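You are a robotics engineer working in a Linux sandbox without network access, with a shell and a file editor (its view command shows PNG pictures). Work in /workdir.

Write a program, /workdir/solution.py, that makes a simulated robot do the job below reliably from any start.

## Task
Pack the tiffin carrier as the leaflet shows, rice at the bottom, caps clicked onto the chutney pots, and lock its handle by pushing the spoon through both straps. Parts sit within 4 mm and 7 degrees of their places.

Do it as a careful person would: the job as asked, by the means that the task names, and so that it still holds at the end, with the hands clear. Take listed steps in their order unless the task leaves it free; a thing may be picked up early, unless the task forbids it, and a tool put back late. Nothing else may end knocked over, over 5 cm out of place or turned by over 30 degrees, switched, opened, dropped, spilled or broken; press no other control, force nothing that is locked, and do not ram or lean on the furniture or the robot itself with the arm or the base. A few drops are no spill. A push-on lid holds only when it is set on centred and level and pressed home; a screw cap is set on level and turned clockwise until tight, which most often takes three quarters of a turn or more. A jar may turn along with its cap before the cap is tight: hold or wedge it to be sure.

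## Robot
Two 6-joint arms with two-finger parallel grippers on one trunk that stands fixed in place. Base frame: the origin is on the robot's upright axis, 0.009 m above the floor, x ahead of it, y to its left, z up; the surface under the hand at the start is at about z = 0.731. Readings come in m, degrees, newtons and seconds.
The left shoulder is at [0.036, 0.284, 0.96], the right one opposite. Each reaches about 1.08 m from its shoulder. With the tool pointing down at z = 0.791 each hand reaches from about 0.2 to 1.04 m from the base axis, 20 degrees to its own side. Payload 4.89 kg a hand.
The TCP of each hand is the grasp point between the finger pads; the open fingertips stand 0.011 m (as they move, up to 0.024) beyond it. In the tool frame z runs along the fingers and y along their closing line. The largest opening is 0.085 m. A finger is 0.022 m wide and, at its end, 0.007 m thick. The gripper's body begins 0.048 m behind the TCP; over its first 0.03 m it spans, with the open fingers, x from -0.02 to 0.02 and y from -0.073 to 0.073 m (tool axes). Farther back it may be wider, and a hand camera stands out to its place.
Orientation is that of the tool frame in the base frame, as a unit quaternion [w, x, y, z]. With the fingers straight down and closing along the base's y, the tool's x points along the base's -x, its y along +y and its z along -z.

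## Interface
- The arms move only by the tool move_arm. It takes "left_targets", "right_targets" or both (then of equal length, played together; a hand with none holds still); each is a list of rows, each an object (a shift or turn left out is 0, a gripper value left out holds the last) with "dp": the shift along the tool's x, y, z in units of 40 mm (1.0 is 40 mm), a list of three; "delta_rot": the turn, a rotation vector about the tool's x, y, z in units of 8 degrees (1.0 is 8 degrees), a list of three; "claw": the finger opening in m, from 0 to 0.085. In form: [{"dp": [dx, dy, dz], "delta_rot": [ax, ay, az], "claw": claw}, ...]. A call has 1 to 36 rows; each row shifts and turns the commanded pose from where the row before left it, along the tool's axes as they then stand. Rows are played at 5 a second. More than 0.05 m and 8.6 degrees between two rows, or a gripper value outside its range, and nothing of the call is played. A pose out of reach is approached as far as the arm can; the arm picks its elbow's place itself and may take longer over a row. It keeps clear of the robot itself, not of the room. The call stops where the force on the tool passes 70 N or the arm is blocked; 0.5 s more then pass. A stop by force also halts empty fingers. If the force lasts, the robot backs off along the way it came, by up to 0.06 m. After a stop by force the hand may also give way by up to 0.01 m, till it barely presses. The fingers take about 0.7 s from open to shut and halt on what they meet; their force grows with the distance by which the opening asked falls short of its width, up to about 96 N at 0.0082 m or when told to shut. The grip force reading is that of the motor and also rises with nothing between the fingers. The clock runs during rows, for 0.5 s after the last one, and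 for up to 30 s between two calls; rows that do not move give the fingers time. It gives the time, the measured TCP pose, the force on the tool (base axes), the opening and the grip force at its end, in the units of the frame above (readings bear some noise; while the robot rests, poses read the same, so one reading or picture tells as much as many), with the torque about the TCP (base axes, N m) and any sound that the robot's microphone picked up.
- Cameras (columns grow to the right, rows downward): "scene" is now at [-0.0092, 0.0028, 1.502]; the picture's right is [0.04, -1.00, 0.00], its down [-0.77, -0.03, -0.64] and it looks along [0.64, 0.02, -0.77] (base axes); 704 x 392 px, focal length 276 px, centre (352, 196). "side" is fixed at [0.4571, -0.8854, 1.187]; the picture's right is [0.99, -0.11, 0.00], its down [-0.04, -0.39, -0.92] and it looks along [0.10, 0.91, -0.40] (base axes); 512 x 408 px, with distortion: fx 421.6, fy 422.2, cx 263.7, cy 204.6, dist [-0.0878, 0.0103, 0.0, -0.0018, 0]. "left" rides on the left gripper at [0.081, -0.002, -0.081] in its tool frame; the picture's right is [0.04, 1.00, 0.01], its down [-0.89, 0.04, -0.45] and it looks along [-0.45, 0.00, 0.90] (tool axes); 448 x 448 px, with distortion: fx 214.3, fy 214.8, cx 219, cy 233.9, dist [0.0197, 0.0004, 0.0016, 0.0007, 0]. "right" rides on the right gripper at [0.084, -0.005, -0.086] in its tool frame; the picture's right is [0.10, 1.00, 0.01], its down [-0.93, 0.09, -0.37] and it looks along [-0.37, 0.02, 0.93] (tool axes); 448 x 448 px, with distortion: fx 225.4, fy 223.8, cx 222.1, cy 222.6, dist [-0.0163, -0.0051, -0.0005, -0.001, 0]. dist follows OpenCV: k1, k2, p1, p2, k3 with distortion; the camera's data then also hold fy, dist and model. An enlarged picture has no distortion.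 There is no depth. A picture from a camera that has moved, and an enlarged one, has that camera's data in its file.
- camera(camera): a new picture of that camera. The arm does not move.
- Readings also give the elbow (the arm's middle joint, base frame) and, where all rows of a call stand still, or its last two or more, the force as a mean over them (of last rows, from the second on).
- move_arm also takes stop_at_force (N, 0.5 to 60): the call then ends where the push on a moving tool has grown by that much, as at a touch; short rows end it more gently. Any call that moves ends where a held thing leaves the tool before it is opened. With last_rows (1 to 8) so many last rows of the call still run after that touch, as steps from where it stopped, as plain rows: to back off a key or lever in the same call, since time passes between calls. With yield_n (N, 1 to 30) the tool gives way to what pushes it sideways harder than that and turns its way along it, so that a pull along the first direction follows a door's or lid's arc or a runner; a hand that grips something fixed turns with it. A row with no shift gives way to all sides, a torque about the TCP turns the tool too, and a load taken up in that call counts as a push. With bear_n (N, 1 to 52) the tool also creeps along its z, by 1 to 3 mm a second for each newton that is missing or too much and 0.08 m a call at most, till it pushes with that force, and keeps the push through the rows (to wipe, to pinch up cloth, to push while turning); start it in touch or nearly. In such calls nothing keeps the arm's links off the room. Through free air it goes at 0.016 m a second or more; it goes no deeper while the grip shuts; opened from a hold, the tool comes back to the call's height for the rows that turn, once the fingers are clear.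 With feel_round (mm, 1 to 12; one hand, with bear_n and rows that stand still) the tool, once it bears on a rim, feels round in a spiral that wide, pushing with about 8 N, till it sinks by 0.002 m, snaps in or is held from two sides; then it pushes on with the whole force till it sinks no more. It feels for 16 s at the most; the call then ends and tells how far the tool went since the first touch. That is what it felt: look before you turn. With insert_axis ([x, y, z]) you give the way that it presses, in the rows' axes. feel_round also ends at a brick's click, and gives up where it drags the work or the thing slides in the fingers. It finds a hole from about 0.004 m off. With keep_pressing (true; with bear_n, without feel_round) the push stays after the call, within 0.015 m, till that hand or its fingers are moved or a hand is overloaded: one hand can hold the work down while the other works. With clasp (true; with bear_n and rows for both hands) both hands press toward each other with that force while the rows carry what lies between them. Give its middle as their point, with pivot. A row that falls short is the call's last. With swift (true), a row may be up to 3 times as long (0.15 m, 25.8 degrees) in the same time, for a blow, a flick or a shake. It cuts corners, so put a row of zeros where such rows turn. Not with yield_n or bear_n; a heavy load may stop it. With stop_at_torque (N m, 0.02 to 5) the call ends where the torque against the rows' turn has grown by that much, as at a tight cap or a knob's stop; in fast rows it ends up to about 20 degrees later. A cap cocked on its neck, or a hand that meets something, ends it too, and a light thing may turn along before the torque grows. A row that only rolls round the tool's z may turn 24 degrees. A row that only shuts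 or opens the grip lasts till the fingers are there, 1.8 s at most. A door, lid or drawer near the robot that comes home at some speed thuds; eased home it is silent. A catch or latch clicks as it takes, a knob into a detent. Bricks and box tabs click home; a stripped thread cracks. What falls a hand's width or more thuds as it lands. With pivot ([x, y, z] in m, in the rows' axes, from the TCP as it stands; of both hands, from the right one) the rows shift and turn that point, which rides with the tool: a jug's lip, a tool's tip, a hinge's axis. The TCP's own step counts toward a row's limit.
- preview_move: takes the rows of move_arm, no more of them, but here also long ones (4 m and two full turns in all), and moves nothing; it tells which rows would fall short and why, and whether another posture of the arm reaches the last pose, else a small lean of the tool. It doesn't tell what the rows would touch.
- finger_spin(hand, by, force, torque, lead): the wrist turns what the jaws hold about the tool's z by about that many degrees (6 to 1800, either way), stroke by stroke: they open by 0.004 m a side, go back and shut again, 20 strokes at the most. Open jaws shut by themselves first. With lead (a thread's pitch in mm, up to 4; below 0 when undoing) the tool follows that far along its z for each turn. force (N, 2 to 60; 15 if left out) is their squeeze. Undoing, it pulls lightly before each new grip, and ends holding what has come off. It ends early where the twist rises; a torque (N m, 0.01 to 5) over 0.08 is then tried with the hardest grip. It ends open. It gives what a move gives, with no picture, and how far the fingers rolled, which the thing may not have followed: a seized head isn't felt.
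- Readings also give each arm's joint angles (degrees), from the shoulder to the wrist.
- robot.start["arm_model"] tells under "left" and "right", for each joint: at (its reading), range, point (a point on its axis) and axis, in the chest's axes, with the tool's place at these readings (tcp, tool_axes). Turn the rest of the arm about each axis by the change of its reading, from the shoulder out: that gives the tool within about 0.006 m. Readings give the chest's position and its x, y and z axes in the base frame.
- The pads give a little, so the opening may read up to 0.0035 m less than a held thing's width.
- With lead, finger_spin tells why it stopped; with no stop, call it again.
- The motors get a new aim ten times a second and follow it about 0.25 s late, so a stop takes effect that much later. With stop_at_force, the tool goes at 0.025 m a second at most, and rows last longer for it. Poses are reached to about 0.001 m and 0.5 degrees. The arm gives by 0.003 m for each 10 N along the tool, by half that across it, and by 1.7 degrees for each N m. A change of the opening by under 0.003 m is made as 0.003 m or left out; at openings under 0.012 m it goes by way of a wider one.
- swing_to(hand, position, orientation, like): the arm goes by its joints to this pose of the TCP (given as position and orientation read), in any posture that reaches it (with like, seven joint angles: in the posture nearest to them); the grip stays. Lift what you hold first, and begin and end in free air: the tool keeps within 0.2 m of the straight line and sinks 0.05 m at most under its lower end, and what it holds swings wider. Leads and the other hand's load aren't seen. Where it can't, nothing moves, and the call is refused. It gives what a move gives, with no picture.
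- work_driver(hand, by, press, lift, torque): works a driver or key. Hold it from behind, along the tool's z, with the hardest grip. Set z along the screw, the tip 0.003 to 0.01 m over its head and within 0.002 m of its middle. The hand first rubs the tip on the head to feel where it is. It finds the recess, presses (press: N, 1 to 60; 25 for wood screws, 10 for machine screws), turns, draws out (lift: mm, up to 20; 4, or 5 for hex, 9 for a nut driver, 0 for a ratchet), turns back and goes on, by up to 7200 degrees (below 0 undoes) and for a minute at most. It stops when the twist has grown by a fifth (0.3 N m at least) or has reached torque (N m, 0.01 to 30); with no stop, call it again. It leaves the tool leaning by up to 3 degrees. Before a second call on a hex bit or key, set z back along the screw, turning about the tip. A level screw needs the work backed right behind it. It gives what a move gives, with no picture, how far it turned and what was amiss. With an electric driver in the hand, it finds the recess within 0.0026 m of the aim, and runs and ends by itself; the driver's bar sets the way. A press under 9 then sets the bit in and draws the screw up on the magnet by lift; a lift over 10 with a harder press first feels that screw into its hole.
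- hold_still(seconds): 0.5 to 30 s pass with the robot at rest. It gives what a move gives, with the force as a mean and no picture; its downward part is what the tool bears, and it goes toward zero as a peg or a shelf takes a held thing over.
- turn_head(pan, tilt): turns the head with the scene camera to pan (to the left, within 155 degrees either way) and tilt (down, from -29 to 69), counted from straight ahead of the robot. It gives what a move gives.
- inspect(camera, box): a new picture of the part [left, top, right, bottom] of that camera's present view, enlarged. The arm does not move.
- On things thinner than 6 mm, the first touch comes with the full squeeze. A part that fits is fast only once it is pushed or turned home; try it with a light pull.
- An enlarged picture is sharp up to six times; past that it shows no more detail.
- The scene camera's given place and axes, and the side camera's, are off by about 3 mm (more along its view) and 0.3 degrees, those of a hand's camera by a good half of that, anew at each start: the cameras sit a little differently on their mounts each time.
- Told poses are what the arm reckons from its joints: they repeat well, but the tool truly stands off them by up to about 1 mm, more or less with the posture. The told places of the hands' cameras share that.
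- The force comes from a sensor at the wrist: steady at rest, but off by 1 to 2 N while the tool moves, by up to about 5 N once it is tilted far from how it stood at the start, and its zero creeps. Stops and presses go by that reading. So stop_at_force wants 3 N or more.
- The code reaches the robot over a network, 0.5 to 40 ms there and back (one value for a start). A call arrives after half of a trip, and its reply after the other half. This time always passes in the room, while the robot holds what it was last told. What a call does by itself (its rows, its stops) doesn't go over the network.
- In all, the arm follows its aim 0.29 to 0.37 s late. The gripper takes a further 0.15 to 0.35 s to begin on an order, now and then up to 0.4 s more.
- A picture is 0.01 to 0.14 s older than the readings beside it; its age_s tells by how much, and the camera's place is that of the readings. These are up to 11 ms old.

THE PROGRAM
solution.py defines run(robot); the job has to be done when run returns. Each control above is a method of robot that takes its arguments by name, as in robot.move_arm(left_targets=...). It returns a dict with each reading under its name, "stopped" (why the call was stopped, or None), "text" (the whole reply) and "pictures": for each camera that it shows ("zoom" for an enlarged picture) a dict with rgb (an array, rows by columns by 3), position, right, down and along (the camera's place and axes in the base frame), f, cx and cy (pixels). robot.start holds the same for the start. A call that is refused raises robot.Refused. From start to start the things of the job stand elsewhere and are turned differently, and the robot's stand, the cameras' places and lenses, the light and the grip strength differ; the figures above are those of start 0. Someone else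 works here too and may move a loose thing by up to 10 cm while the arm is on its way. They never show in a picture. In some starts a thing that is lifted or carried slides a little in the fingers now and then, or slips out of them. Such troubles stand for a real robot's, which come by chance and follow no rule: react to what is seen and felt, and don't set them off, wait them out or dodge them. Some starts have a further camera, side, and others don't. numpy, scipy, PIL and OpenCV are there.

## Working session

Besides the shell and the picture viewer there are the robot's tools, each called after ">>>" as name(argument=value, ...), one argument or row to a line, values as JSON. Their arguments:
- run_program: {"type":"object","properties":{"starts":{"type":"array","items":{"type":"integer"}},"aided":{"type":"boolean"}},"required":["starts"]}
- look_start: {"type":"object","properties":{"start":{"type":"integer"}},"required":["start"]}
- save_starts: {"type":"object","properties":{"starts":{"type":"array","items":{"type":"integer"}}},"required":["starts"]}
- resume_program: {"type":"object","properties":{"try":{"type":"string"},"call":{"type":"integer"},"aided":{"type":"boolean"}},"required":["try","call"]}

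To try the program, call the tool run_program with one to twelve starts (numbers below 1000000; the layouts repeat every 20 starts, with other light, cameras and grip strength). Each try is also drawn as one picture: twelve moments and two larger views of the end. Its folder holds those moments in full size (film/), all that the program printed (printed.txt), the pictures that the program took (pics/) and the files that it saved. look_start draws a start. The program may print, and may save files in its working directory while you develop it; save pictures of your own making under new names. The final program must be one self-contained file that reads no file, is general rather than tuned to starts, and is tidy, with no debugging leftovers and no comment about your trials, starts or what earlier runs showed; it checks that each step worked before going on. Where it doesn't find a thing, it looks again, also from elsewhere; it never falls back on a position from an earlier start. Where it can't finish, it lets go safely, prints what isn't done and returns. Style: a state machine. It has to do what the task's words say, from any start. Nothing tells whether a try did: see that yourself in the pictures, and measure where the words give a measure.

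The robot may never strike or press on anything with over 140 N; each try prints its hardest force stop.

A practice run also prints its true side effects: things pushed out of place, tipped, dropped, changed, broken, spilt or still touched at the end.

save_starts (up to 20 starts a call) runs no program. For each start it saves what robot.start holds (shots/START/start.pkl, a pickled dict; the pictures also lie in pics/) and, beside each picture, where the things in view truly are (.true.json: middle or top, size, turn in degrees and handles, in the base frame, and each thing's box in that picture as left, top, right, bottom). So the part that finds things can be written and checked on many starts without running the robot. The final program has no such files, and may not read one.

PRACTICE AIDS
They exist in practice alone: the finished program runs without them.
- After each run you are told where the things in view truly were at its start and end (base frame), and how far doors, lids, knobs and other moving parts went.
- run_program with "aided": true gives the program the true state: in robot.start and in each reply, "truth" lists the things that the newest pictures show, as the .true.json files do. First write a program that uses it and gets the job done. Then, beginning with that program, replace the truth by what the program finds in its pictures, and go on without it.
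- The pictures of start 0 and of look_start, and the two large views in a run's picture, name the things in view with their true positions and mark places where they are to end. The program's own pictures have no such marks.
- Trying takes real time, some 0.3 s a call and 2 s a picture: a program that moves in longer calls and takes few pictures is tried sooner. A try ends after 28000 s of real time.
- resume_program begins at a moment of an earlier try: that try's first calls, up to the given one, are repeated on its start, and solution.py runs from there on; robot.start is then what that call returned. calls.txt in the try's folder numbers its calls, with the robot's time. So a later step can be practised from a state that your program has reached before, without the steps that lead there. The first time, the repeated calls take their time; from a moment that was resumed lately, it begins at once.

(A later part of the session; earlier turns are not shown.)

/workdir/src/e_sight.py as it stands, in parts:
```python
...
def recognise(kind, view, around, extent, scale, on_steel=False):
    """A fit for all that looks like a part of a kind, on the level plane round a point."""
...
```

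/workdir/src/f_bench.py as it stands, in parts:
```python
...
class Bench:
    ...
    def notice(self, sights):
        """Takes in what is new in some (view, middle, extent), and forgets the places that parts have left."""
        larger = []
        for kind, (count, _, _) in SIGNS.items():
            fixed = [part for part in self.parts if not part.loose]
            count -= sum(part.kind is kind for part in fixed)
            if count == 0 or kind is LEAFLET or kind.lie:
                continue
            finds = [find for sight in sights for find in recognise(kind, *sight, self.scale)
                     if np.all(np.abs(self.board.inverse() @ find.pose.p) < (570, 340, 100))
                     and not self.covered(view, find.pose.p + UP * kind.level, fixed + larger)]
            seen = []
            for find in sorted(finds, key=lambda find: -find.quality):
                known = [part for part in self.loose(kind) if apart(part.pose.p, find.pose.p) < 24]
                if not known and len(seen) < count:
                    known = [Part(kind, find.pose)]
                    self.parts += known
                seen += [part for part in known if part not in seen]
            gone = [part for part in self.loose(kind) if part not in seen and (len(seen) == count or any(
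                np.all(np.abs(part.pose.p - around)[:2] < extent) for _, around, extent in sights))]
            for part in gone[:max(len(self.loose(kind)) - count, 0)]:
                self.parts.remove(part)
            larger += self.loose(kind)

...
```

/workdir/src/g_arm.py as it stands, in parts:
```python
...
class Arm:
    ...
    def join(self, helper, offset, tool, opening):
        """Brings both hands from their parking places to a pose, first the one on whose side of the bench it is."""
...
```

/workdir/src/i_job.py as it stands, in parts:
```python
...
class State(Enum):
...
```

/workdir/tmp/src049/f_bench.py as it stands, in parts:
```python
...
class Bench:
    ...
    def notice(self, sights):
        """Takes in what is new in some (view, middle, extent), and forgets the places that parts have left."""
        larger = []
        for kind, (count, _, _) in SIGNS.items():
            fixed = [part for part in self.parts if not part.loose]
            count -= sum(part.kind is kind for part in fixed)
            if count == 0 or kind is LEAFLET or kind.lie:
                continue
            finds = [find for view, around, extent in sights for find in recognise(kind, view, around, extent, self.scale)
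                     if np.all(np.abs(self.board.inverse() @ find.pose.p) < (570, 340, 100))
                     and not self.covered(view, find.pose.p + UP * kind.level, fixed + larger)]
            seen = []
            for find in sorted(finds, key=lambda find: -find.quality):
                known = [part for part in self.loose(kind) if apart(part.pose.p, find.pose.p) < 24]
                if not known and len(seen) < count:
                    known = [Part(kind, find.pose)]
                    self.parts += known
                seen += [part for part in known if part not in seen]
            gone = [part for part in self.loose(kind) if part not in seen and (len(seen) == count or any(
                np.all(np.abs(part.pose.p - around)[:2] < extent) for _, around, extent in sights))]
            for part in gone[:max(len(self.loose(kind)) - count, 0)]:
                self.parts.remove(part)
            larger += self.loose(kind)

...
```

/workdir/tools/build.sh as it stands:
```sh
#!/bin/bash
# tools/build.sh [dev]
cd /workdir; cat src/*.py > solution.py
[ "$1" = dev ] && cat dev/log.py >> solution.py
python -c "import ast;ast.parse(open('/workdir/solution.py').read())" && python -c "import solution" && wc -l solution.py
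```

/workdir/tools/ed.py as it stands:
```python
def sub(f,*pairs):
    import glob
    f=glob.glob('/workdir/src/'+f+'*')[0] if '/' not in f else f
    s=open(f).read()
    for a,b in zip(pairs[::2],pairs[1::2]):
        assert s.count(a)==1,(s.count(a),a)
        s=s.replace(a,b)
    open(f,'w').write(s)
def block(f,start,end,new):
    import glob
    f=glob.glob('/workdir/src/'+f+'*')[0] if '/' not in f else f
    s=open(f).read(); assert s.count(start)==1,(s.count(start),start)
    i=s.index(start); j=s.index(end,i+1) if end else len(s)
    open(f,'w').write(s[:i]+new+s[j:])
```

>>> run_program(
  starts=[160,161,162,163,164,165,166,167,168,169,140,142],
  aided=true,
)

```text
start 160: the program ran to its end; ended at 8 s after 16 calls; force stops 0; side effects: none; picture: runs/050_start160/film.png
truly, at the start (base frame, m): lemon rice tin middle [0.543, 0.198, 0.765], turned 90.0 degrees; quartered tiffin tin middle [0.547, -0.186, 0.765], turned 28.0 degrees; green lined tiffin tin middle [0.72, 0.208, 0.765], turned 128.0 degrees; small idli middle [0.508, -0.338, 0.753], turned -135.0 degrees; small idli middle [0.495, 0.426, 0.742], turned -145.0 degrees; small idli middle [0.628, 0.366, 0.753], turned -174.0 degrees; small idli middle [0.802, 0.386, 0.742], turned 44.0 degrees; chutney pot middle [0.681, 0.393, 0.756], turned 78.0 degrees; laddu middle [0.62, 0.147, 0.758], turned 24.0 degrees; chutney pot middle [0.681, -0.282, 0.756], turned -163.0 degrees; laddu middle [0.646, -0.072, 0.758], turned -7.0 degrees; tiffin lid middle [0.711, -0.173, 0.751], turned -32.0 degrees; tiffin carrier handle middle [0.578, 0.012, 0.77], turned -68.0 degrees; long locking spoon middle [0.511, 0.02, 0.755], turned -88.0 degrees; blue pot cap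 middle [0.616, -0.292, 0.748], turned 21.0 degrees; blue pot cap middle [0.801, -0.325, 0.744], turned -16.0 degrees
truly, at the end (base frame, m): lemon rice tin middle [0.543, 0.198, 0.765], turned 90.0 degrees; quartered tiffin tin middle [0.547, -0.186, 0.765], turned 28.0 degrees; green lined tiffin tin middle [0.72, 0.208, 0.765], turned 128.0 degrees; small idli middle [0.508, -0.338, 0.753], turned -135.0 degrees; small idli middle [0.495, 0.426, 0.742], turned -145.0 degrees; small idli middle [0.628, 0.366, 0.753], turned -174.0 degrees; small idli middle [0.802, 0.386, 0.742], turned 44.0 degrees; chutney pot middle [0.681, 0.393, 0.756], turned 78.0 degrees; laddu middle [0.62, 0.147, 0.758], turned 24.0 degrees; chutney pot middle [0.681, -0.282, 0.756], turned -163.0 degrees; laddu middle [0.646, -0.072, 0.758], turned -7.0 degrees; tiffin lid middle [0.711, -0.173, 0.751], turned -32.0 degrees; tiffin carrier handle middle [0.578, 0.012, 0.77], turned -68.0 degrees; long locking spoon middle [0.511, 0.02, 0.755], turned -88.0 degrees; blue pot cap middle [0.616, -0.292, 0.748], turned 21.0 degrees; blue pot cap middle [0.801, -0.325, 0.744], turned -16.0 degrees
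_run(Tap(robot))
    ~~~~^^^^^^^^^^^^
  File "solution.py", line 2096, in run
    Packer(robot).run()
    ~~~~~~~~~~~~~~~~~^^
  File "solution.py", line 1540, in run
    state = getattr(self, state.name.lower())()
  File "solution.py", line 2221, in g
    return f(self)
  File "solution.py", line 1569, in survey
    bench.notice(self.head_sights())
    ~~~~~~~~~~~~^^^^^^^^^^^^^^^^^^^^
  File "solution.py", line 894, in notice
    and not self.covered(view, find.pose.p + UP * kind.level, fixed + larger)]
                         ^^^^
NameError: name 'view' is not defined. Did you mean: 'View'?

real 11 s, cpu 3 s, calls 17

start 161: the program ran to its end; ended at 8 s after 16 calls; force stops 0; side effects: none; picture: runs/050_start161/film.png
truly, at the start (base frame, m): lemon rice tin middle [0.649, 0.208, 0.783], turned -71.0 degrees; quartered tiffin tin middle [0.457, 0.22, 0.783], turned -168.0 degrees; green lined tiffin tin middle [0.485, -0.179, 0.783], turned 122.0 degrees; small idli middle [0.61, -0.339, 0.77], turned -23.0 degrees; small idli middle [0.51, 0.432, 0.758], turned -25.0 degrees; small idli middle [0.425, 0.416, 0.761], turned 83.0 degrees; small idli middle [0.656, 0.356, 0.77], turned -153.0 degrees; chutney pot middle [0.426, -0.288, 0.773], turned 44.0 degrees; laddu middle [0.459, 0.322, 0.775], turned 148.0 degrees; chutney pot middle [0.406, 0.328, 0.773], turned -51.0 degrees; laddu middle [0.55, -0.11, 0.775], turned 137.0 degrees; tiffin lid middle [0.648, -0.151, 0.768], turned -67.0 degrees; tiffin carrier handle middle [0.503, 0.027, 0.787], turned 101.0 degrees; long locking spoon middle [0.434, 0.004, 0.772], turned -87.0 degrees; blue pot cap middle [0.526, -0.343, 0.764], turned 69.0 degrees; blue pot cap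 middle [0.757, -0.3, 0.759], turned 166.0 degrees
truly, at the end (base frame, m): lemon rice tin middle [0.649, 0.208, 0.783], turned -71.0 degrees; quartered tiffin tin middle [0.457, 0.22, 0.783], turned -168.0 degrees; green lined tiffin tin middle [0.485, -0.179, 0.783], turned 122.0 degrees; small idli middle [0.61, -0.339, 0.77], turned -23.0 degrees; small idli middle [0.51, 0.432, 0.758], turned -25.0 degrees; small idli middle [0.425, 0.416, 0.761], turned 83.0 degrees; small idli middle [0.656, 0.356, 0.77], turned -153.0 degrees; chutney pot middle [0.426, -0.288, 0.773], turned 44.0 degrees; laddu middle [0.459, 0.322, 0.775], turned 148.0 degrees; chutney pot middle [0.406, 0.328, 0.773], turned -51.0 degrees; laddu middle [0.55, -0.11, 0.775], turned 137.0 degrees; tiffin lid middle [0.648, -0.151, 0.768], turned -67.0 degrees; tiffin carrier handle middle [0.503, 0.027, 0.787], turned 101.0 degrees; long locking spoon middle [0.434, 0.004, 0.772], turned -87.0 degrees; blue pot cap middle [0.526, -0.343, 0.764], turned 69.0 degrees; blue pot cap middle [0.757, -0.3, 0.759], turned 166.0 degrees
_run(Tap(robot))
    ~~~~^^^^^^^^^^^^
  File "solution.py", line 2096, in run
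    Packer(robot).run()
    ~~~~~~~~~~~~~~~~~^^
  File "solution.py", line 1540, in run
    state = getattr(self, state.name.lower())()
  File "solution.py", line 2221, in g
    return f(self)
  File "solution.py", line 1569, in survey
    bench.notice(self.head_sights())
    ~~~~~~~~~~~~^^^^^^^^^^^^^^^^^^^^
  File "solution.py", line 894, in notice
    and not self.covered(view, find.pose.p + UP * kind.level, fixed + larger)]
                         ^^^^
NameError: name 'view' is not defined. Did you mean: 'View'?

real 10 s, cpu 2 s, calls 17

start 162: the program ran to its end; ended at 8 s after 16 calls; force stops 0; side effects: none; picture: runs/050_start162/film.png
truly, at the start (base frame, m): lemon rice tin middle [0.495, 0.153, 0.768], turned 82.0 degrees; quartered tiffin tin middle [0.475, -0.233, 0.768], turned 64.0 degrees; green lined tiffin tin middle [0.668, 0.16, 0.768], turned 144.0 degrees; small idli middle [0.442, 0.345, 0.756], turned -31.0 degrees; small idli middle [0.527, 0.361, 0.75], turned -15.0 degrees; small idli middle [0.635, 0.369, 0.745], turned -146.0 degrees; small idli middle [0.727, 0.318, 0.756], turned 69.0 degrees; chutney pot middle [0.439, -0.348, 0.759], turned 17.0 degrees; laddu middle [0.58, 0.091, 0.761], turned 0.0 degrees; chutney pot middle [0.579, -0.336, 0.759], turned -58.0 degrees; laddu middle [0.573, -0.129, 0.761], turned -75.0 degrees; tiffin lid middle [0.642, -0.212, 0.754], turned -21.0 degrees; tiffin carrier handle middle [0.517, -0.04, 0.772], turned 105.0 degrees; long locking spoon middle [0.45, -0.019, 0.758], turned -93.0 degrees; blue pot cap middle [0.52, -0.345, 0.751], turned 137.0 degrees; blue pot cap middle [0.774, -0.371, 0.739], turned -42.0 degrees
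truly, at the end (base frame, m): lemon rice tin middle [0.495, 0.153, 0.768], turned 82.0 degrees; quartered tiffin tin middle [0.475, -0.233, 0.768], turned 64.0 degrees; green lined tiffin tin middle [0.668, 0.16, 0.768], turned 144.0 degrees; small idli middle [0.442, 0.345, 0.756], turned -31.0 degrees; small idli middle [0.527, 0.361, 0.75], turned -15.0 degrees; small idli middle [0.635, 0.369, 0.745], turned -146.0 degrees; small idli middle [0.727, 0.318, 0.756], turned 69.0 degrees; chutney pot middle [0.439, -0.348, 0.759], turned 17.0 degrees; laddu middle [0.58, 0.091, 0.761], turned 0.0 degrees; chutney pot middle [0.579, -0.336, 0.759], turned -58.0 degrees; laddu middle [0.573, -0.129, 0.761], turned -75.0 degrees; tiffin lid middle [0.642, -0.212, 0.754], turned -21.0 degrees; tiffin carrier handle middle [0.517, -0.04, 0.772], turned 105.0 degrees; long locking spoon middle [0.45, -0.019, 0.758], turned -93.0 degrees; blue pot cap middle [0.52, -0.345, 0.751], turned 137.0 degrees; blue pot cap middle [0.774, -0.371, 0.739], turned -42.0 degrees
_run(Tap(robot))
    ~~~~^^^^^^^^^^^^
  File "solution.py", line 2096, in run
    Packer(robot).run()
    ~~~~~~~~~~~~~~~~~^^
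  File "solution.py", line 1540, in run
    state = getattr(self, state.name.lower())()
  File "solution.py", line 2221, in g
    return f(self)
  File "solution.py", line 1569, in survey
    bench.notice(self.head_sights())
    ~~~~~~~~~~~~^^^^^^^^^^^^^^^^^^^^
  File "solution.py", line 894, in notice
    and not self.covered(view, find.pose.p + UP * kind.level, fixed + larger)]
                         ^^^^
NameError: name 'view' is not defined. Did you mean: 'View'?

real 10 s, cpu 3 s, calls 17

start 163: the program ran to its end; ended at 9 s after 16 calls; force stops 0; side effects: none; picture: runs/050_start163/film.png
truly, at the start (base frame, m): lemon rice tin middle [0.48, 0.201, 0.774], turned -151.0 degrees; quartered tiffin tin middle [0.641, 0.242, 0.774], turned -109.0 degrees; green lined tiffin tin middle [0.511, -0.198, 0.774], turned 35.0 degrees; small idli middle [0.659, -0.3, 0.761], turned 7.0 degrees; small idli middle [0.473, 0.419, 0.749], turned 98.0 degrees; small idli middle [0.584, 0.422, 0.754], turned 77.0 degrees; small idli middle [0.723, 0.389, 0.752], turned 39.0 degrees; chutney pot middle [0.461, -0.324, 0.764], turned 85.0 degrees; laddu middle [0.56, 0.111, 0.766], turned 169.0 degrees; chutney pot middle [0.406, 0.358, 0.764], turned 147.0 degrees; laddu middle [0.397, 0.034, 0.755], turned -111.0 degrees; tiffin lid middle [0.673, -0.174, 0.759], turned 82.0 degrees; tiffin carrier handle middle [0.508, 0.005, 0.778], turned -89.0 degrees; long locking spoon middle [0.462, 0.012, 0.763], turned -87.0 degrees; blue pot cap middle [0.574, -0.293, 0.756], turned 33.0 degrees; blue pot cap middle [0.797, -0.379, 0.744], turned -91.0 degrees
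truly, at the end (base frame, m): lemon rice tin middle [0.48, 0.201, 0.774], turned -151.0 degrees; quartered tiffin tin middle [0.641, 0.242, 0.774], turned -109.0 degrees; green lined tiffin tin middle [0.511, -0.198, 0.774], turned 35.0 degrees; small idli middle [0.659, -0.3, 0.761], turned 7.0 degrees; small idli middle [0.473, 0.419, 0.749], turned 98.0 degrees; small idli middle [0.584, 0.422, 0.754], turned 77.0 degrees; small idli middle [0.723, 0.389, 0.752], turned 39.0 degrees; chutney pot middle [0.461, -0.324, 0.764], turned 85.0 degrees; laddu middle [0.56, 0.111, 0.766], turned 169.0 degrees; chutney pot middle [0.406, 0.358, 0.764], turned 147.0 degrees; laddu middle [0.397, 0.034, 0.755], turned -111.0 degrees; tiffin lid middle [0.673, -0.174, 0.759], turned 82.0 degrees; tiffin carrier handle middle [0.508, 0.005, 0.778], turned -89.0 degrees; long locking spoon middle [0.462, 0.012, 0.763], turned -87.0 degrees; blue pot cap middle [0.574, -0.293, 0.756], turned 33.0 degrees; blue pot cap middle [0.797, -0.379, 0.744], turned -91.0 degrees
_run(Tap(robot))
    ~~~~^^^^^^^^^^^^
  File "solution.py", line 2096, in run
    Packer(robot).run()
    ~~~~~~~~~~~~~~~~~^^
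  File "solution.py", line 1540, in run
    state = getattr(self, state.name.lower())()
  File "solution.py", line 2221, in g
    return f(self)
  File "solution.py", line 1569, in survey
    bench.notice(self.head_sights())
    ~~~~~~~~~~~~^^^^^^^^^^^^^^^^^^^^
  File "solution.py", line 894, in notice
    and not self.covered(view, find.pose.p + UP * kind.level, fixed + larger)]
                         ^^^^
NameError: name 'view' is not defined. Did you mean: 'View'?

real 10 s, cpu 3 s, calls 17

start 164: the program ran to its end; ended at 9 s after 16 calls; force stops 0; side effects: none; picture: runs/050_start164/film.png
truly, at the start (base frame, m): lemon rice tin middle [0.57, 0.215, 0.777], turned -141.0 degrees; quartered tiffin tin middle [0.521, -0.196, 0.777], turned -20.0 degrees; green lined tiffin tin middle [0.747, 0.207, 0.777], turned -19.0 degrees; small idli middle [0.509, 0.352, 0.764], turned 118.0 degrees; small idli middle [0.636, 0.413, 0.757], turned 74.0 degrees; small idli middle [0.705, 0.381, 0.764], turned -6.0 degrees; small idli middle [0.821, 0.31, 0.764], turned -93.0 degrees; chutney pot middle [0.467, -0.305, 0.767], turned -5.0 degrees; laddu middle [0.584, 0.323, 0.769], turned 13.0 degrees; chutney pot middle [0.626, -0.362, 0.767], turned 163.0 degrees; laddu middle [0.614, -0.068, 0.769], turned -96.0 degrees; tiffin lid middle [0.687, -0.224, 0.762], turned -166.0 degrees; tiffin carrier handle middle [0.566, -0.007, 0.781], turned 74.0 degrees; long locking spoon middle [0.506, 0.026, 0.767], turned -91.0 degrees; blue pot cap middle [0.547, -0.303, 0.759], turned -21.0 degrees; blue pot cap middle [0.706, -0.359, 0.759], turned -122.0 degrees
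truly, at the end (base frame, m): lemon rice tin middle [0.57, 0.215, 0.777], turned -141.0 degrees; quartered tiffin tin middle [0.521, -0.196, 0.777], turned -20.0 degrees; green lined tiffin tin middle [0.747, 0.207, 0.777], turned -19.0 degrees; small idli middle [0.509, 0.352, 0.764], turned 118.0 degrees; small idli middle [0.636, 0.413, 0.757], turned 74.0 degrees; small idli middle [0.705, 0.381, 0.764], turned -6.0 degrees; small idli middle [0.821, 0.31, 0.764], turned -93.0 degrees; chutney pot middle [0.467, -0.305, 0.767], turned -5.0 degrees; laddu middle [0.584, 0.323, 0.769], turned 13.0 degrees; chutney pot middle [0.626, -0.362, 0.767], turned 163.0 degrees; laddu middle [0.614, -0.068, 0.769], turned -96.0 degrees; tiffin lid middle [0.687, -0.224, 0.762], turned -166.0 degrees; tiffin carrier handle middle [0.566, -0.007, 0.781], turned 74.0 degrees; long locking spoon middle [0.506, 0.026, 0.767], turned -91.0 degrees; blue pot cap middle [0.547, -0.303, 0.759], turned -21.0 degrees; blue pot cap middle [0.706, -0.359, 0.759], turned -122.0 degrees
_run(Tap(robot))
    ~~~~^^^^^^^^^^^^
  File "solution.py", line 2096, in run
    Packer(robot).run()
    ~~~~~~~~~~~~~~~~~^^
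  File "solution.py", line 1540, in run
    state = getattr(self, state.name.lower())()
  File "solution.py", line 2221, in g
    return f(self)
  File "solution.py", line 1569, in survey
    bench.notice(self.head_sights())
    ~~~~~~~~~~~~^^^^^^^^^^^^^^^^^^^^
  File "solution.py", line 894, in notice
    and not self.covered(view, find.pose.p + UP * kind.level, fixed + larger)]
                         ^^^^
NameError: name 'view' is not defined. Did you mean: 'View'?

real 9 s, cpu 2 s, calls 17

start 165: the program ran to its end; ended at 9 s after 16 calls; force stops 0; side effects: none; picture: runs/050_start165/film.png
truly, at the start (base frame, m): lemon rice tin middle [0.478, -0.23, 0.771], turned -167.0 degrees; quartered tiffin tin middle [0.69, 0.156, 0.771], turned -160.0 degrees; green lined tiffin tin middle [0.521, 0.187, 0.771], turned 151.0 degrees; small idli middle [0.46, 0.279, 0.758], turned -97.0 degrees; small idli middle [0.581, 0.378, 0.748], turned -90.0 degrees; small idli middle [0.65, 0.372, 0.747], turned 112.0 degrees; small idli middle [0.8, 0.289, 0.751], turned -110.0 degrees; chutney pot middle [0.434, -0.382, 0.761], turned 151.0 degrees; laddu middle [0.582, 0.078, 0.763], turned -25.0 degrees; chutney pot middle [0.593, -0.386, 0.761], turned 23.0 degrees; laddu middle [0.554, -0.15, 0.763], turned -151.0 degrees; tiffin lid middle [0.639, -0.237, 0.756], turned -1.0 degrees; tiffin carrier handle middle [0.509, -0.052, 0.775], turned 80.0 degrees; long locking spoon middle [0.464, -0.021, 0.761], turned -96.0 degrees; blue pot cap middle [0.5, -0.341, 0.753], turned -93.0 degrees; blue pot cap middle [0.766, -0.412, 0.741], turned -167.0 degrees
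truly, at the end (base frame, m): lemon rice tin middle [0.478, -0.23, 0.771], turned -167.0 degrees; quartered tiffin tin middle [0.69, 0.156, 0.771], turned -160.0 degrees; green lined tiffin tin middle [0.521, 0.187, 0.771], turned 151.0 degrees; small idli middle [0.46, 0.279, 0.758], turned -97.0 degrees; small idli middle [0.581, 0.378, 0.748], turned -90.0 degrees; small idli middle [0.65, 0.372, 0.747], turned 112.0 degrees; small idli middle [0.8, 0.289, 0.751], turned -110.0 degrees; chutney pot middle [0.434, -0.382, 0.761], turned 151.0 degrees; laddu middle [0.582, 0.078, 0.763], turned -25.0 degrees; chutney pot middle [0.593, -0.386, 0.761], turned 23.0 degrees; laddu middle [0.554, -0.15, 0.763], turned -151.0 degrees; tiffin lid middle [0.639, -0.237, 0.756], turned -1.0 degrees; tiffin carrier handle middle [0.509, -0.052, 0.775], turned 80.0 degrees; long locking spoon middle [0.464, -0.021, 0.761], turned -96.0 degrees; blue pot cap middle [0.5, -0.341, 0.753], turned -93.0 degrees; blue pot cap middle [0.766, -0.412, 0.741], turned -167.0 degrees
_run(Tap(robot))
    ~~~~^^^^^^^^^^^^
  File "solution.py", line 2096, in run
    Packer(robot).run()
    ~~~~~~~~~~~~~~~~~^^
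  File "solution.py", line 1540, in run
    state = getattr(self, state.name.lower())()
  File "solution.py", line 2221, in g
    return f(self)
  File "solution.py", line 1569, in survey
    bench.notice(self.head_sights())
    ~~~~~~~~~~~~^^^^^^^^^^^^^^^^^^^^
  File "solution.py", line 894, in notice
    and not self.covered(view, find.pose.p + UP * kind.level, fixed + larger)]
                         ^^^^
NameError: name 'view' is not defined. Did you mean: 'View'?

real 9 s, cpu 2 s, calls 17

start 166: the program ran to its end; ended at 8 s after 16 calls; force stops 0; side effects: none; picture: runs/050_start166/film.png
truly, at the start (base frame, m): lemon rice tin middle [0.552, -0.161, 0.781], turned 86.0 degrees; quartered tiffin tin middle [0.733, 0.249, 0.781], turned -160.0 degrees; green lined tiffin tin middle [0.558, 0.243, 0.781], turned -35.0 degrees; small idli middle [0.631, 0.431, 0.759], turned 143.0 degrees; small idli middle [0.483, 0.35, 0.768], turned -149.0 degrees; small idli middle [0.787, 0.368, 0.768], turned -2.0 degrees; small idli middle [0.772, 0.435, 0.756], turned 103.0 degrees; chutney pot middle [0.516, -0.282, 0.771], turned 149.0 degrees; laddu middle [0.659, 0.115, 0.773], turned -91.0 degrees; chutney pot middle [0.695, -0.337, 0.771], turned 130.0 degrees; laddu middle [0.621, -0.072, 0.773], turned -172.0 degrees; tiffin lid middle [0.711, -0.177, 0.766], turned 114.0 degrees; tiffin carrier handle middle [0.591, 0.045, 0.785], turned 90.0 degrees; long locking spoon middle [0.516, 0.028, 0.77], turned -88.0 degrees; blue pot cap middle [0.589, -0.282, 0.763], turned 75.0 degrees; blue pot cap middle [0.896, -0.221, 0.751], turned 75.0 degrees
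truly, at the end (base frame, m): lemon rice tin middle [0.552, -0.161, 0.781], turned 86.0 degrees; quartered tiffin tin middle [0.733, 0.249, 0.781], turned -160.0 degrees; green lined tiffin tin middle [0.558, 0.243, 0.781], turned -35.0 degrees; small idli middle [0.631, 0.431, 0.759], turned 143.0 degrees; small idli middle [0.483, 0.35, 0.768], turned -149.0 degrees; small idli middle [0.787, 0.368, 0.768], turned -2.0 degrees; small idli middle [0.772, 0.435, 0.756], turned 103.0 degrees; chutney pot middle [0.516, -0.282, 0.771], turned 149.0 degrees; laddu middle [0.659, 0.115, 0.773], turned -91.0 degrees; chutney pot middle [0.695, -0.337, 0.771], turned 130.0 degrees; laddu middle [0.621, -0.072, 0.773], turned -172.0 degrees; tiffin lid middle [0.711, -0.177, 0.766], turned 114.0 degrees; tiffin carrier handle middle [0.591, 0.045, 0.785], turned 90.0 degrees; long locking spoon middle [0.516, 0.028, 0.77], turned -88.0 degrees; blue pot cap middle [0.589, -0.282, 0.763], turned 75.0 degrees; blue pot cap middle [0.896, -0.221, 0.751], turned 75.0 degrees
_run(Tap(robot))
    ~~~~^^^^^^^^^^^^
  File "solution.py", line 2096, in run
    Packer(robot).run()
    ~~~~~~~~~~~~~~~~~^^
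  File "solution.py", line 1540, in run
    state = getattr(self, state.name.lower())()
  File "solution.py", line 2221, in g
    return f(self)
  File "solution.py", line 1569, in survey
    bench.notice(self.head_sights())
    ~~~~~~~~~~~~^^^^^^^^^^^^^^^^^^^^
  File "solution.py", line 894, in notice
    and not self.covered(view, find.pose.p + UP * kind.level, fixed + larger)]
                         ^^^^
NameError: name 'view' is not defined. Did you mean: 'View'?

real 10 s, cpu 2 s, calls 17

start 167: the program ran to its end; ended at 9 s after 16 calls; force stops 0; side effects: none; picture: runs/050_start167/film.png
truly, at the start (base frame, m): lemon rice tin middle [0.668, 0.177, 0.772], turned 48.0 degrees; quartered tiffin tin middle [0.538, -0.248, 0.772], turned -88.0 degrees; green lined tiffin tin middle [0.5, 0.172, 0.772], turned 95.0 degrees; small idli middle [0.742, 0.369, 0.758], turned 52.0 degrees; small idli middle [0.607, 0.345, 0.758], turned -39.0 degrees; small idli middle [0.45, 0.336, 0.758], turned -90.0 degrees; small idli middle [0.496, -0.352, 0.758], turned 84.0 degrees; chutney pot middle [0.579, 0.293, 0.761], turned 8.0 degrees; laddu middle [0.584, 0.076, 0.764], turned -22.0 degrees; chutney pot middle [0.708, -0.352, 0.761], turned 81.0 degrees; laddu middle [0.61, -0.113, 0.764], turned 94.0 degrees; tiffin lid middle [0.721, -0.229, 0.756], turned -24.0 degrees; tiffin carrier handle middle [0.534, -0.027, 0.776], turned 109.0 degrees; long locking spoon middle [0.487, -0.035, 0.761], turned -82.0 degrees; blue pot cap middle [0.556, -0.379, 0.753], turned 20.0 degrees; blue pot cap middle [0.876, -0.273, 0.741], turned 13.0 degrees
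truly, at the end (base frame, m): lemon rice tin middle [0.668, 0.177, 0.772], turned 48.0 degrees; quartered tiffin tin middle [0.538, -0.248, 0.772], turned -88.0 degrees; green lined tiffin tin middle [0.5, 0.172, 0.772], turned 95.0 degrees; small idli middle [0.742, 0.369, 0.758], turned 52.0 degrees; small idli middle [0.607, 0.345, 0.758], turned -39.0 degrees; small idli middle [0.45, 0.336, 0.758], turned -90.0 degrees; small idli middle [0.496, -0.352, 0.758], turned 84.0 degrees; chutney pot middle [0.579, 0.293, 0.761], turned 8.0 degrees; laddu middle [0.584, 0.076, 0.764], turned -22.0 degrees; chutney pot middle [0.708, -0.352, 0.761], turned 81.0 degrees; laddu middle [0.61, -0.113, 0.764], turned 94.0 degrees; tiffin lid middle [0.721, -0.229, 0.756], turned -24.0 degrees; tiffin carrier handle middle [0.534, -0.027, 0.776], turned 109.0 degrees; long locking spoon middle [0.487, -0.035, 0.761], turned -82.0 degrees; blue pot cap middle [0.556, -0.379, 0.753], turned 20.0 degrees; blue pot cap middle [0.876, -0.273, 0.741], turned 13.0 degrees
_run(Tap(robot))
    ~~~~^^^^^^^^^^^^
  File "solution.py", line 2096, in run
    Packer(robot).run()
    ~~~~~~~~~~~~~~~~~^^
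  File "solution.py", line 1540, in run
    state = getattr(self, state.name.lower())()
  File "solution.py", line 2221, in g
    return f(self)
  File "solution.py", line 1569, in survey
    bench.notice(self.head_sights())
    ~~~~~~~~~~~~^^^^^^^^^^^^^^^^^^^^
  File "solution.py", line 894, in notice
    and not self.covered(view, find.pose.p + UP * kind.level, fixed + larger)]
                         ^^^^
NameError: name 'view' is not defined. Did you mean: 'View'?

real 10 s, cpu 3 s, calls 17

start 168: the program ran to its end; ended at 8 s after 16 calls; force stops 0; side effects: none; picture: runs/050_start168/film.png
truly, at the start (base frame, m): lemon rice tin middle [0.457, -0.111, 0.78], turned 111.0 degrees; quartered tiffin tin middle [0.419, 0.287, 0.78], turned -82.0 degrees; green lined tiffin tin middle [0.62, 0.332, 0.78], turned 129.0 degrees; small idli middle [0.437, 0.509, 0.756], turned -81.0 degrees; small idli middle [0.5, 0.474, 0.767], turned -115.0 degrees; small idli middle [0.615, 0.516, 0.756], turned -40.0 degrees; small idli middle [0.437, -0.269, 0.767], turned -30.0 degrees; chutney pot middle [0.421, 0.411, 0.77], turned 77.0 degrees; laddu middle [0.554, 0.204, 0.772], turned -47.0 degrees; chutney pot middle [0.625, -0.204, 0.77], turned -133.0 degrees; laddu middle [0.552, 0.009, 0.772], turned -86.0 degrees; tiffin lid middle [0.621, -0.068, 0.765], turned -53.0 degrees; tiffin carrier handle middle [0.471, 0.087, 0.784], turned -83.0 degrees; long locking spoon middle [0.417, 0.097, 0.77], turned -86.0 degrees; blue pot cap middle [0.505, -0.22, 0.762], turned -160.0 degrees; blue pot cap middle [0.69, -0.317, 0.751], turned -21.0 degrees
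truly, at the end (base frame, m): lemon rice tin middle [0.457, -0.111, 0.78], turned 111.0 degrees; quartered tiffin tin middle [0.419, 0.287, 0.78], turned -82.0 degrees; green lined tiffin tin middle [0.62, 0.332, 0.78], turned 129.0 degrees; small idli middle [0.437, 0.509, 0.756], turned -81.0 degrees; small idli middle [0.5, 0.474, 0.767], turned -115.0 degrees; small idli middle [0.615, 0.516, 0.756], turned -40.0 degrees; small idli middle [0.437, -0.269, 0.767], turned -30.0 degrees; chutney pot middle [0.421, 0.411, 0.77], turned 77.0 degrees; laddu middle [0.554, 0.204, 0.772], turned -47.0 degrees; chutney pot middle [0.625, -0.204, 0.77], turned -133.0 degrees; laddu middle [0.552, 0.009, 0.772], turned -86.0 degrees; tiffin lid middle [0.621, -0.068, 0.765], turned -53.0 degrees; tiffin carrier handle middle [0.471, 0.087, 0.784], turned -83.0 degrees; long locking spoon middle [0.417, 0.097, 0.77], turned -86.0 degrees; blue pot cap middle [0.505, -0.22, 0.762], turned -160.0 degrees; blue pot cap middle [0.69, -0.317, 0.751], turned -21.0 degrees
_run(Tap(robot))
    ~~~~^^^^^^^^^^^^
  File "solution.py", line 2096, in run
    Packer(robot).run()
    ~~~~~~~~~~~~~~~~~^^
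  File "solution.py", line 1540, in run
    state = getattr(self, state.name.lower())()
  File "solution.py", line 2221, in g
    return f(self)
  File "solution.py", line 1569, in survey
    bench.notice(self.head_sights())
    ~~~~~~~~~~~~^^^^^^^^^^^^^^^^^^^^
  File "solution.py", line 894, in notice
    and not self.covered(view, find.pose.p + UP * kind.level, fixed + larger)]
                         ^^^^
NameError: name 'view' is not defined. Did you mean: 'View'?

real 10 s, cpu 2 s, calls 17

start 169: the program ran to its end; ended at 9 s after 16 calls; force stops 0; side effects: none; picture: runs/050_start169/film.png
truly, at the start (base frame, m): lemon rice tin middle [0.668, 0.2, 0.776], turned -122.0 degrees; quartered tiffin tin middle [0.61, -0.234, 0.776], turned 163.0 degrees; green lined tiffin tin middle [0.831, 0.16, 0.776], turned -172.0 degrees; small idli middle [0.639, 0.365, 0.762], turned 137.0 degrees; small idli middle [0.798, 0.281, 0.762], turned 35.0 degrees; small idli middle [0.751, 0.346, 0.762], turned 59.0 degrees; small idli middle [0.578, -0.34, 0.762], turned -49.0 degrees; chutney pot middle [0.88, 0.331, 0.765], turned 35.0 degrees; laddu middle [0.716, 0.071, 0.768], turned -99.0 degrees; chutney pot middle [0.731, -0.396, 0.765], turned -110.0 degrees; laddu middle [0.707, -0.125, 0.768], turned -119.0 degrees; tiffin lid middle [0.802, -0.258, 0.76], turned 147.0 degrees; tiffin carrier handle middle [0.668, 0.032, 0.78], turned -75.0 degrees; long locking spoon middle [0.601, -0.023, 0.765], turned -94.0 degrees; blue pot cap middle [0.643, -0.39, 0.757], turned 178.0 degrees; blue pot cap middle [0.926, -0.359, 0.745], turned 169.0 degrees
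truly, at the end (base frame, m): lemon rice tin middle [0.668, 0.2, 0.776], turned -122.0 degrees; quartered tiffin tin middle [0.61, -0.234, 0.776], turned 163.0 degrees; green lined tiffin tin middle [0.831, 0.16, 0.776], turned -172.0 degrees; small idli middle [0.639, 0.365, 0.762], turned 137.0 degrees; small idli middle [0.798, 0.281, 0.762], turned 35.0 degrees; small idli middle [0.751, 0.346, 0.762], turned 59.0 degrees; small idli middle [0.578, -0.34, 0.762], turned -49.0 degrees; chutney pot middle [0.88, 0.331, 0.765], turned 35.0 degrees; laddu middle [0.716, 0.071, 0.768], turned -99.0 degrees; chutney pot middle [0.731, -0.396, 0.765], turned -110.0 degrees; laddu middle [0.707, -0.125, 0.768], turned -119.0 degrees; tiffin lid middle [0.802, -0.258, 0.76], turned 147.0 degrees; tiffin carrier handle middle [0.668, 0.032, 0.78], turned -75.0 degrees; long locking spoon middle [0.601, -0.023, 0.765], turned -94.0 degrees; blue pot cap middle [0.643, -0.39, 0.757], turned 178.0 degrees; blue pot cap middle [0.926, -0.359, 0.745], turned 169.0 degrees
_run(Tap(robot))
    ~~~~^^^^^^^^^^^^
  File "solution.py", line 2096, in run
    Packer(robot).run()
    ~~~~~~~~~~~~~~~~~^^
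  File "solution.py", line 1540, in run
    state = getattr(self, state.name.lower())()
  File "solution.py", line 2221, in g
    return f(self)
  File "solution.py", line 1569, in survey
    bench.notice(self.head_sights())
    ~~~~~~~~~~~~^^^^^^^^^^^^^^^^^^^^
  File "solution.py", line 894, in notice
    and not self.covered(view, find.pose.p + UP * kind.level, fixed + larger)]
                         ^^^^
NameError: name 'view' is not defined. Did you mean: 'View'?

real 9 s, cpu 2 s, calls 17

start 140: the program ran to its end; ended at 8 s after 16 calls; force stops 0; side effects: none; picture: runs/050_start140/film.png
truly, at the start (base frame, m): lemon rice tin middle [0.543, 0.198, 0.765], turned 90.0 degrees; quartered tiffin tin middle [0.547, -0.186, 0.765], turned 28.0 degrees; green lined tiffin tin middle [0.72, 0.208, 0.765], turned 128.0 degrees; small idli middle [0.508, -0.338, 0.753], turned -135.0 degrees; small idli middle [0.495, 0.426, 0.742], turned -145.0 degrees; small idli middle [0.628, 0.366, 0.753], turned -174.0 degrees; small idli middle [0.793, 0.386, 0.745], turned 46.0 degrees; chutney pot middle [0.681, 0.393, 0.756], turned 78.0 degrees; laddu middle [0.62, 0.147, 0.758], turned 24.0 degrees; chutney pot middle [0.681, -0.282, 0.756], turned -163.0 degrees; laddu middle [0.646, -0.072, 0.758], turned -7.0 degrees; tiffin lid middle [0.711, -0.173, 0.751], turned -32.0 degrees; tiffin carrier handle middle [0.578, 0.012, 0.77], turned -68.0 degrees; long locking spoon middle [0.511, 0.02, 0.755], turned -88.0 degrees; blue pot cap middle [0.616, -0.292, 0.748], turned 21.0 degrees; blue pot cap middle [0.802, -0.325, 0.744], turned -15.0 degrees
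truly, at the end (base frame, m): lemon rice tin middle [0.543, 0.198, 0.765], turned 90.0 degrees; quartered tiffin tin middle [0.547, -0.186, 0.765], turned 28.0 degrees; green lined tiffin tin middle [0.72, 0.208, 0.765], turned 128.0 degrees; small idli middle [0.508, -0.338, 0.753], turned -135.0 degrees; small idli middle [0.495, 0.426, 0.742], turned -145.0 degrees; small idli middle [0.628, 0.366, 0.753], turned -174.0 degrees; small idli middle [0.793, 0.386, 0.745], turned 46.0 degrees; chutney pot middle [0.681, 0.393, 0.756], turned 78.0 degrees; laddu middle [0.62, 0.147, 0.758], turned 24.0 degrees; chutney pot middle [0.681, -0.282, 0.756], turned -163.0 degrees; laddu middle [0.646, -0.072, 0.758], turned -7.0 degrees; tiffin lid middle [0.711, -0.173, 0.751], turned -32.0 degrees; tiffin carrier handle middle [0.578, 0.012, 0.77], turned -68.0 degrees; long locking spoon middle [0.511, 0.02, 0.755], turned -88.0 degrees; blue pot cap middle [0.616, -0.292, 0.748], turned 21.0 degrees; blue pot cap middle [0.802, -0.325, 0.744], turned -15.0 degrees
_run(Tap(robot))
    ~~~~^^^^^^^^^^^^
  File "solution.py", line 2096, in run
    Packer(robot).run()
    ~~~~~~~~~~~~~~~~~^^
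  File "solution.py", line 1540, in run
    state = getattr(self, state.name.lower())()
  File "solution.py", line 2221, in g
    return f(self)
  File "solution.py", line 1569, in survey
    bench.notice(self.head_sights())
    ~~~~~~~~~~~~^^^^^^^^^^^^^^^^^^^^
  File "solution.py", line 894, in notice
    and not self.covered(view, find.pose.p + UP * kind.level, fixed + larger)]
                         ^^^^
NameError: name 'view' is not defined. Did you mean: 'View'?

real 9 s, cpu 2 s, calls 17

start 142: the program ran to its end; ended at 8 s after 16 calls; force stops 0; side effects: none; picture: runs/050_start142/film.png
truly, at the start (base frame, m): lemon rice tin middle [0.495, 0.153, 0.768], turned 82.0 degrees; quartered tiffin tin middle [0.475, -0.233, 0.768], turned 64.0 degrees; green lined tiffin tin middle [0.668, 0.16, 0.768], turned 144.0 degrees; small idli middle [0.442, 0.345, 0.756], turned -31.0 degrees; small idli middle [0.527, 0.361, 0.75], turned -15.0 degrees; small idli middle [0.635, 0.369, 0.745], turned -146.0 degrees; small idli middle [0.727, 0.318, 0.756], turned 69.0 degrees; chutney pot middle [0.439, -0.348, 0.759], turned 17.0 degrees; laddu middle [0.58, 0.091, 0.761], turned 0.0 degrees; chutney pot middle [0.579, -0.336, 0.759], turned -58.0 degrees; laddu middle [0.573, -0.129, 0.761], turned -75.0 degrees; tiffin lid middle [0.642, -0.212, 0.754], turned -21.0 degrees; tiffin carrier handle middle [0.517, -0.04, 0.772], turned 105.0 degrees; long locking spoon middle [0.45, -0.019, 0.758], turned -93.0 degrees; blue pot cap middle [0.52, -0.345, 0.751], turned 137.0 degrees; blue pot cap middle [0.774, -0.371, 0.739], turned -42.0 degrees
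truly, at the end (base frame, m): lemon rice tin middle [0.495, 0.153, 0.768], turned 82.0 degrees; quartered tiffin tin middle [0.475, -0.233, 0.768], turned 64.0 degrees; green lined tiffin tin middle [0.668, 0.16, 0.768], turned 144.0 degrees; small idli middle [0.442, 0.345, 0.756], turned -31.0 degrees; small idli middle [0.527, 0.361, 0.75], turned -15.0 degrees; small idli middle [0.635, 0.369, 0.745], turned -146.0 degrees; small idli middle [0.727, 0.318, 0.756], turned 69.0 degrees; chutney pot middle [0.439, -0.348, 0.759], turned 17.0 degrees; laddu middle [0.58, 0.091, 0.761], turned 0.0 degrees; chutney pot middle [0.579, -0.336, 0.759], turned -58.0 degrees; laddu middle [0.573, -0.129, 0.761], turned -75.0 degrees; tiffin lid middle [0.642, -0.212, 0.754], turned -21.0 degrees; tiffin carrier handle middle [0.517, -0.04, 0.772], turned 105.0 degrees; long locking spoon middle [0.45, -0.019, 0.758], turned -93.0 degrees; blue pot cap middle [0.52, -0.345, 0.751], turned 137.0 degrees; blue pot cap middle [0.774, -0.371, 0.739], turned -42.0 degrees
_run(Tap(robot))
    ~~~~^^^^^^^^^^^^
  File "solution.py", line 2096, in run
    Packer(robot).run()
    ~~~~~~~~~~~~~~~~~^^
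  File "solution.py", line 1540, in run
    state = getattr(self, state.name.lower())()
  File "solution.py", line 2221, in g
    return f(self)
  File "solution.py", line 1569, in survey
    bench.notice(self.head_sights())
    ~~~~~~~~~~~~^^^^^^^^^^^^^^^^^^^^
  File "solution.py", line 894, in notice
    and not self.covered(view, find.pose.p + UP * kind.level, fixed + larger)]
                         ^^^^
NameError: name 'view' is not defined. Did you mean: 'View'?

real 10 s, cpu 2 s, calls 17
```

```bash
cd /workdir && cat > tools/lint.py <<'E'
import dis,builtins,types,sys,re,ast,glob
src=''.join(open(f).read() for f in sorted(glob.glob('/workdir/src/*.py')))
m=types.ModuleType('m'); sys.modules['m']=m; code=compile(src,'src','exec'); exec(code,m.__dict__)
bad=0
def walk(c):
    global bad
    for i in dis.get_instructions(c):
        if i.opname=='LOAD_GLOBAL' and not hasattr(m,i.argval) and not hasattr(builtins,i.argval): print('UNDEFINED',i.argval,c.co_name); bad=1
    for k in c.co_consts:
        if isinstance(k,types.CodeType): walk(k)
walk(code)
T=ast.parse(src)
for n in [n for n in vars(m) if not n.startswith('__')]+[f.name for f in ast.walk(T) if isinstance(f,ast.FunctionDef) and not f.name.startswith('__')]:
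    if len(re.findall(r'\b%s\b'%n,src,re.I if n.upper() in m.State.__members__ else 0))<2: print('unused',n)
for f in ast.walk(T):
    if isinstance(f,ast.FunctionDef):
        st={n.id for n in ast.walk(f) if isinstance(n,ast.Name) and isinstance(n.ctx,ast.Store)}|{a.arg for a in f.args.args}
        ld={n.id for n in ast.walk(f) if isinstance(n,ast.Name) and isinstance(n.ctx,ast.Load)}
        for n in st-ld-{'_','self','eye'}: print('unused local',f.name,n)
    if isinstance(f,ast.ClassDef):
        A=[n for n in ast.walk(f) if isinstance(n,ast.Attribute) and isinstance(n.value,ast.Name) and n.value.id=='self']
        C=getattr(m,f.name); have=set(dir(C))|{n.attr for n in A if isinstance(n.ctx,ast.Store)}|set(getattr(C,'__annotations__',{}))
        for n in A:
            if n.attr not in have: print('NO ATTR',f.name,n.attr); bad=1
for k,l in enumerate(src.split('\n')):
    if len(l)>120: print('long',l[:50])
sys.exit(bad)
E
sed -i 's|^cd /workdir; cat|cd /workdir; python tools/lint.py \|\| exit 1; cat|' tools/build.sh; python tools/lint.py
cat > tmp/p.py <<'E'
import sys; sys.path.insert(0,'tools')
from ed import *
sub('f_','''for sight in sights for find in recognise(kind, *sight, self.scale)''','''for view, around, extent in sights
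                     for find in recognise(kind, view, around, extent, self.scale)''')
E
python tmp/p.py; echo ---; bash tools/build.sh dev
```

```text
UNDEFINED view notice
---
2254 solution.py
```

>>> run_program(
  starts=[160,161],
  aided=true,
)

```text
start 160: the program ran to its end; ended at 1249 s after 671 calls; force stops 0; side effects: none; picture: runs/051_start160/film.png
truly, at the start (base frame, m): lemon rice tin middle [0.543, 0.198, 0.765], turned 90.0 degrees; quartered tiffin tin middle [0.547, -0.186, 0.765], turned 28.0 degrees; green lined tiffin tin middle [0.72, 0.208, 0.765], turned 128.0 degrees; small idli middle [0.508, -0.338, 0.753], turned -135.0 degrees; small idli middle [0.495, 0.426, 0.742], turned -145.0 degrees; small idli middle [0.628, 0.366, 0.753], turned -174.0 degrees; small idli middle [0.802, 0.386, 0.742], turned 44.0 degrees; chutney pot middle [0.681, 0.393, 0.756], turned 78.0 degrees; laddu middle [0.62, 0.147, 0.758], turned 24.0 degrees; chutney pot middle [0.681, -0.282, 0.756], turned -163.0 degrees; laddu middle [0.646, -0.072, 0.758], turned -7.0 degrees; tiffin lid middle [0.711, -0.173, 0.751], turned -32.0 degrees; tiffin carrier handle middle [0.578, 0.012, 0.77], turned -68.0 degrees; long locking spoon middle [0.511, 0.02, 0.755], turned -88.0 degrees; blue pot cap middle [0.616, -0.292, 0.748], turned 21.0 degrees; blue pot cap middle [0.801, -0.325, 0.744], turned -16.0 degrees
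truly, at the end (base frame, m): lemon rice tin middle [0.697, 0.032, 0.769], turned 91.0 degrees; quartered tiffin tin middle [0.698, 0.032, 0.812], turned 92.0 degrees; green lined tiffin tin middle [0.698, 0.032, 0.855], turned 91.0 degrees; small idli middle [0.67, 0.057, 0.804], turned 163.0 degrees; small idli middle [0.724, 0.06, 0.804], turned -179.0 degrees; small idli middle [0.723, 0.009, 0.804], turned -85.0 degrees; small idli middle [0.671, 0.007, 0.804], turned 91.0 degrees; chutney pot middle [0.666, 0.03, 0.849], turned 139.0 degrees; laddu middle [0.699, -0.008, 0.852], turned -4.0 degrees; chutney pot middle [0.73, 0.031, 0.849], turned -86.0 degrees; laddu middle [0.698, 0.07, 0.852], turned -21.0 degrees; tiffin lid middle [0.699, 0.031, 0.883], turned -30.0 degrees; tiffin carrier handle middle [0.697, 0.031, 0.92], turned 91.0 degrees; long locking spoon middle [0.697, 0.014, 0.898], turned -88.0 degrees; blue pot cap middle [0.73, 0.031, 0.862], turned 8.0 degrees; blue pot cap middle [0.666, 0.03, 0.862], turned 27.0 degrees
cap 2: the right arm did not get where it was sent
laddu 1: the right arm did not get where it was sent
The tiffin carrier is packed and locked.
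real 1065 s, cpu 62 s, calls 672

start 161: the program ran to its end; ended at 1241 s after 677 calls; force stops 0; side effects: none; picture: runs/051_start161/film.png
truly, at the start (base frame, m): lemon rice tin middle [0.649, 0.208, 0.783], turned -71.0 degrees; quartered tiffin tin middle [0.457, 0.22, 0.783], turned -168.0 degrees; green lined tiffin tin middle [0.485, -0.179, 0.783], turned 122.0 degrees; small idli middle [0.61, -0.339, 0.77], turned -23.0 degrees; small idli middle [0.51, 0.432, 0.758], turned -25.0 degrees; small idli middle [0.425, 0.416, 0.761], turned 83.0 degrees; small idli middle [0.656, 0.356, 0.77], turned -153.0 degrees; chutney pot middle [0.426, -0.288, 0.773], turned 44.0 degrees; laddu middle [0.459, 0.322, 0.775], turned 148.0 degrees; chutney pot middle [0.406, 0.328, 0.773], turned -51.0 degrees; laddu middle [0.55, -0.11, 0.775], turned 137.0 degrees; tiffin lid middle [0.648, -0.151, 0.768], turned -67.0 degrees; tiffin carrier handle middle [0.503, 0.027, 0.787], turned 101.0 degrees; long locking spoon middle [0.434, 0.004, 0.772], turned -87.0 degrees; blue pot cap middle [0.526, -0.343, 0.764], turned 69.0 degrees; blue pot cap middle [0.757, -0.3, 0.759], turned 166.0 degrees
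truly, at the end (base frame, m): lemon rice tin middle [0.627, 0.018, 0.787], turned -87.0 degrees; quartered tiffin tin middle [0.626, 0.019, 0.831], turned -88.0 degrees; green lined tiffin tin middle [0.626, 0.017, 0.876], turned 92.0 degrees; small idli middle [0.651, -0.006, 0.823], turned 84.0 degrees; small idli middle [0.596, 0.045, 0.823], turned 18.0 degrees; small idli middle [0.599, -0.011, 0.823], turned -147.0 degrees; small idli middle [0.652, 0.048, 0.823], turned -63.0 degrees; chutney pot middle [0.592, 0.014, 0.87], turned 17.0 degrees; laddu middle [0.624, 0.058, 0.873], turned 136.0 degrees; chutney pot middle [0.659, 0.017, 0.87], turned -19.0 degrees; laddu middle [0.628, -0.026, 0.873], turned 50.0 degrees; tiffin lid middle [0.627, 0.018, 0.906], turned -34.0 degrees; tiffin carrier handle middle [0.627, 0.016, 0.944], turned 93.0 degrees; long locking spoon middle [0.627, -0.003, 0.921], turned -88.0 degrees; blue pot cap middle [0.659, 0.017, 0.884], turned 101.0 degrees; blue pot cap middle [0.592, 0.014, 0.884], turned 168.0 degrees
cap 2: the right arm did not get where it was sent
cap 2: the right arm did not get where it was sent
laddu 1: the right arm did not get where it was sent
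The tiffin carrier is packed and locked.
real 1059 s, cpu 60 s, calls 678
```

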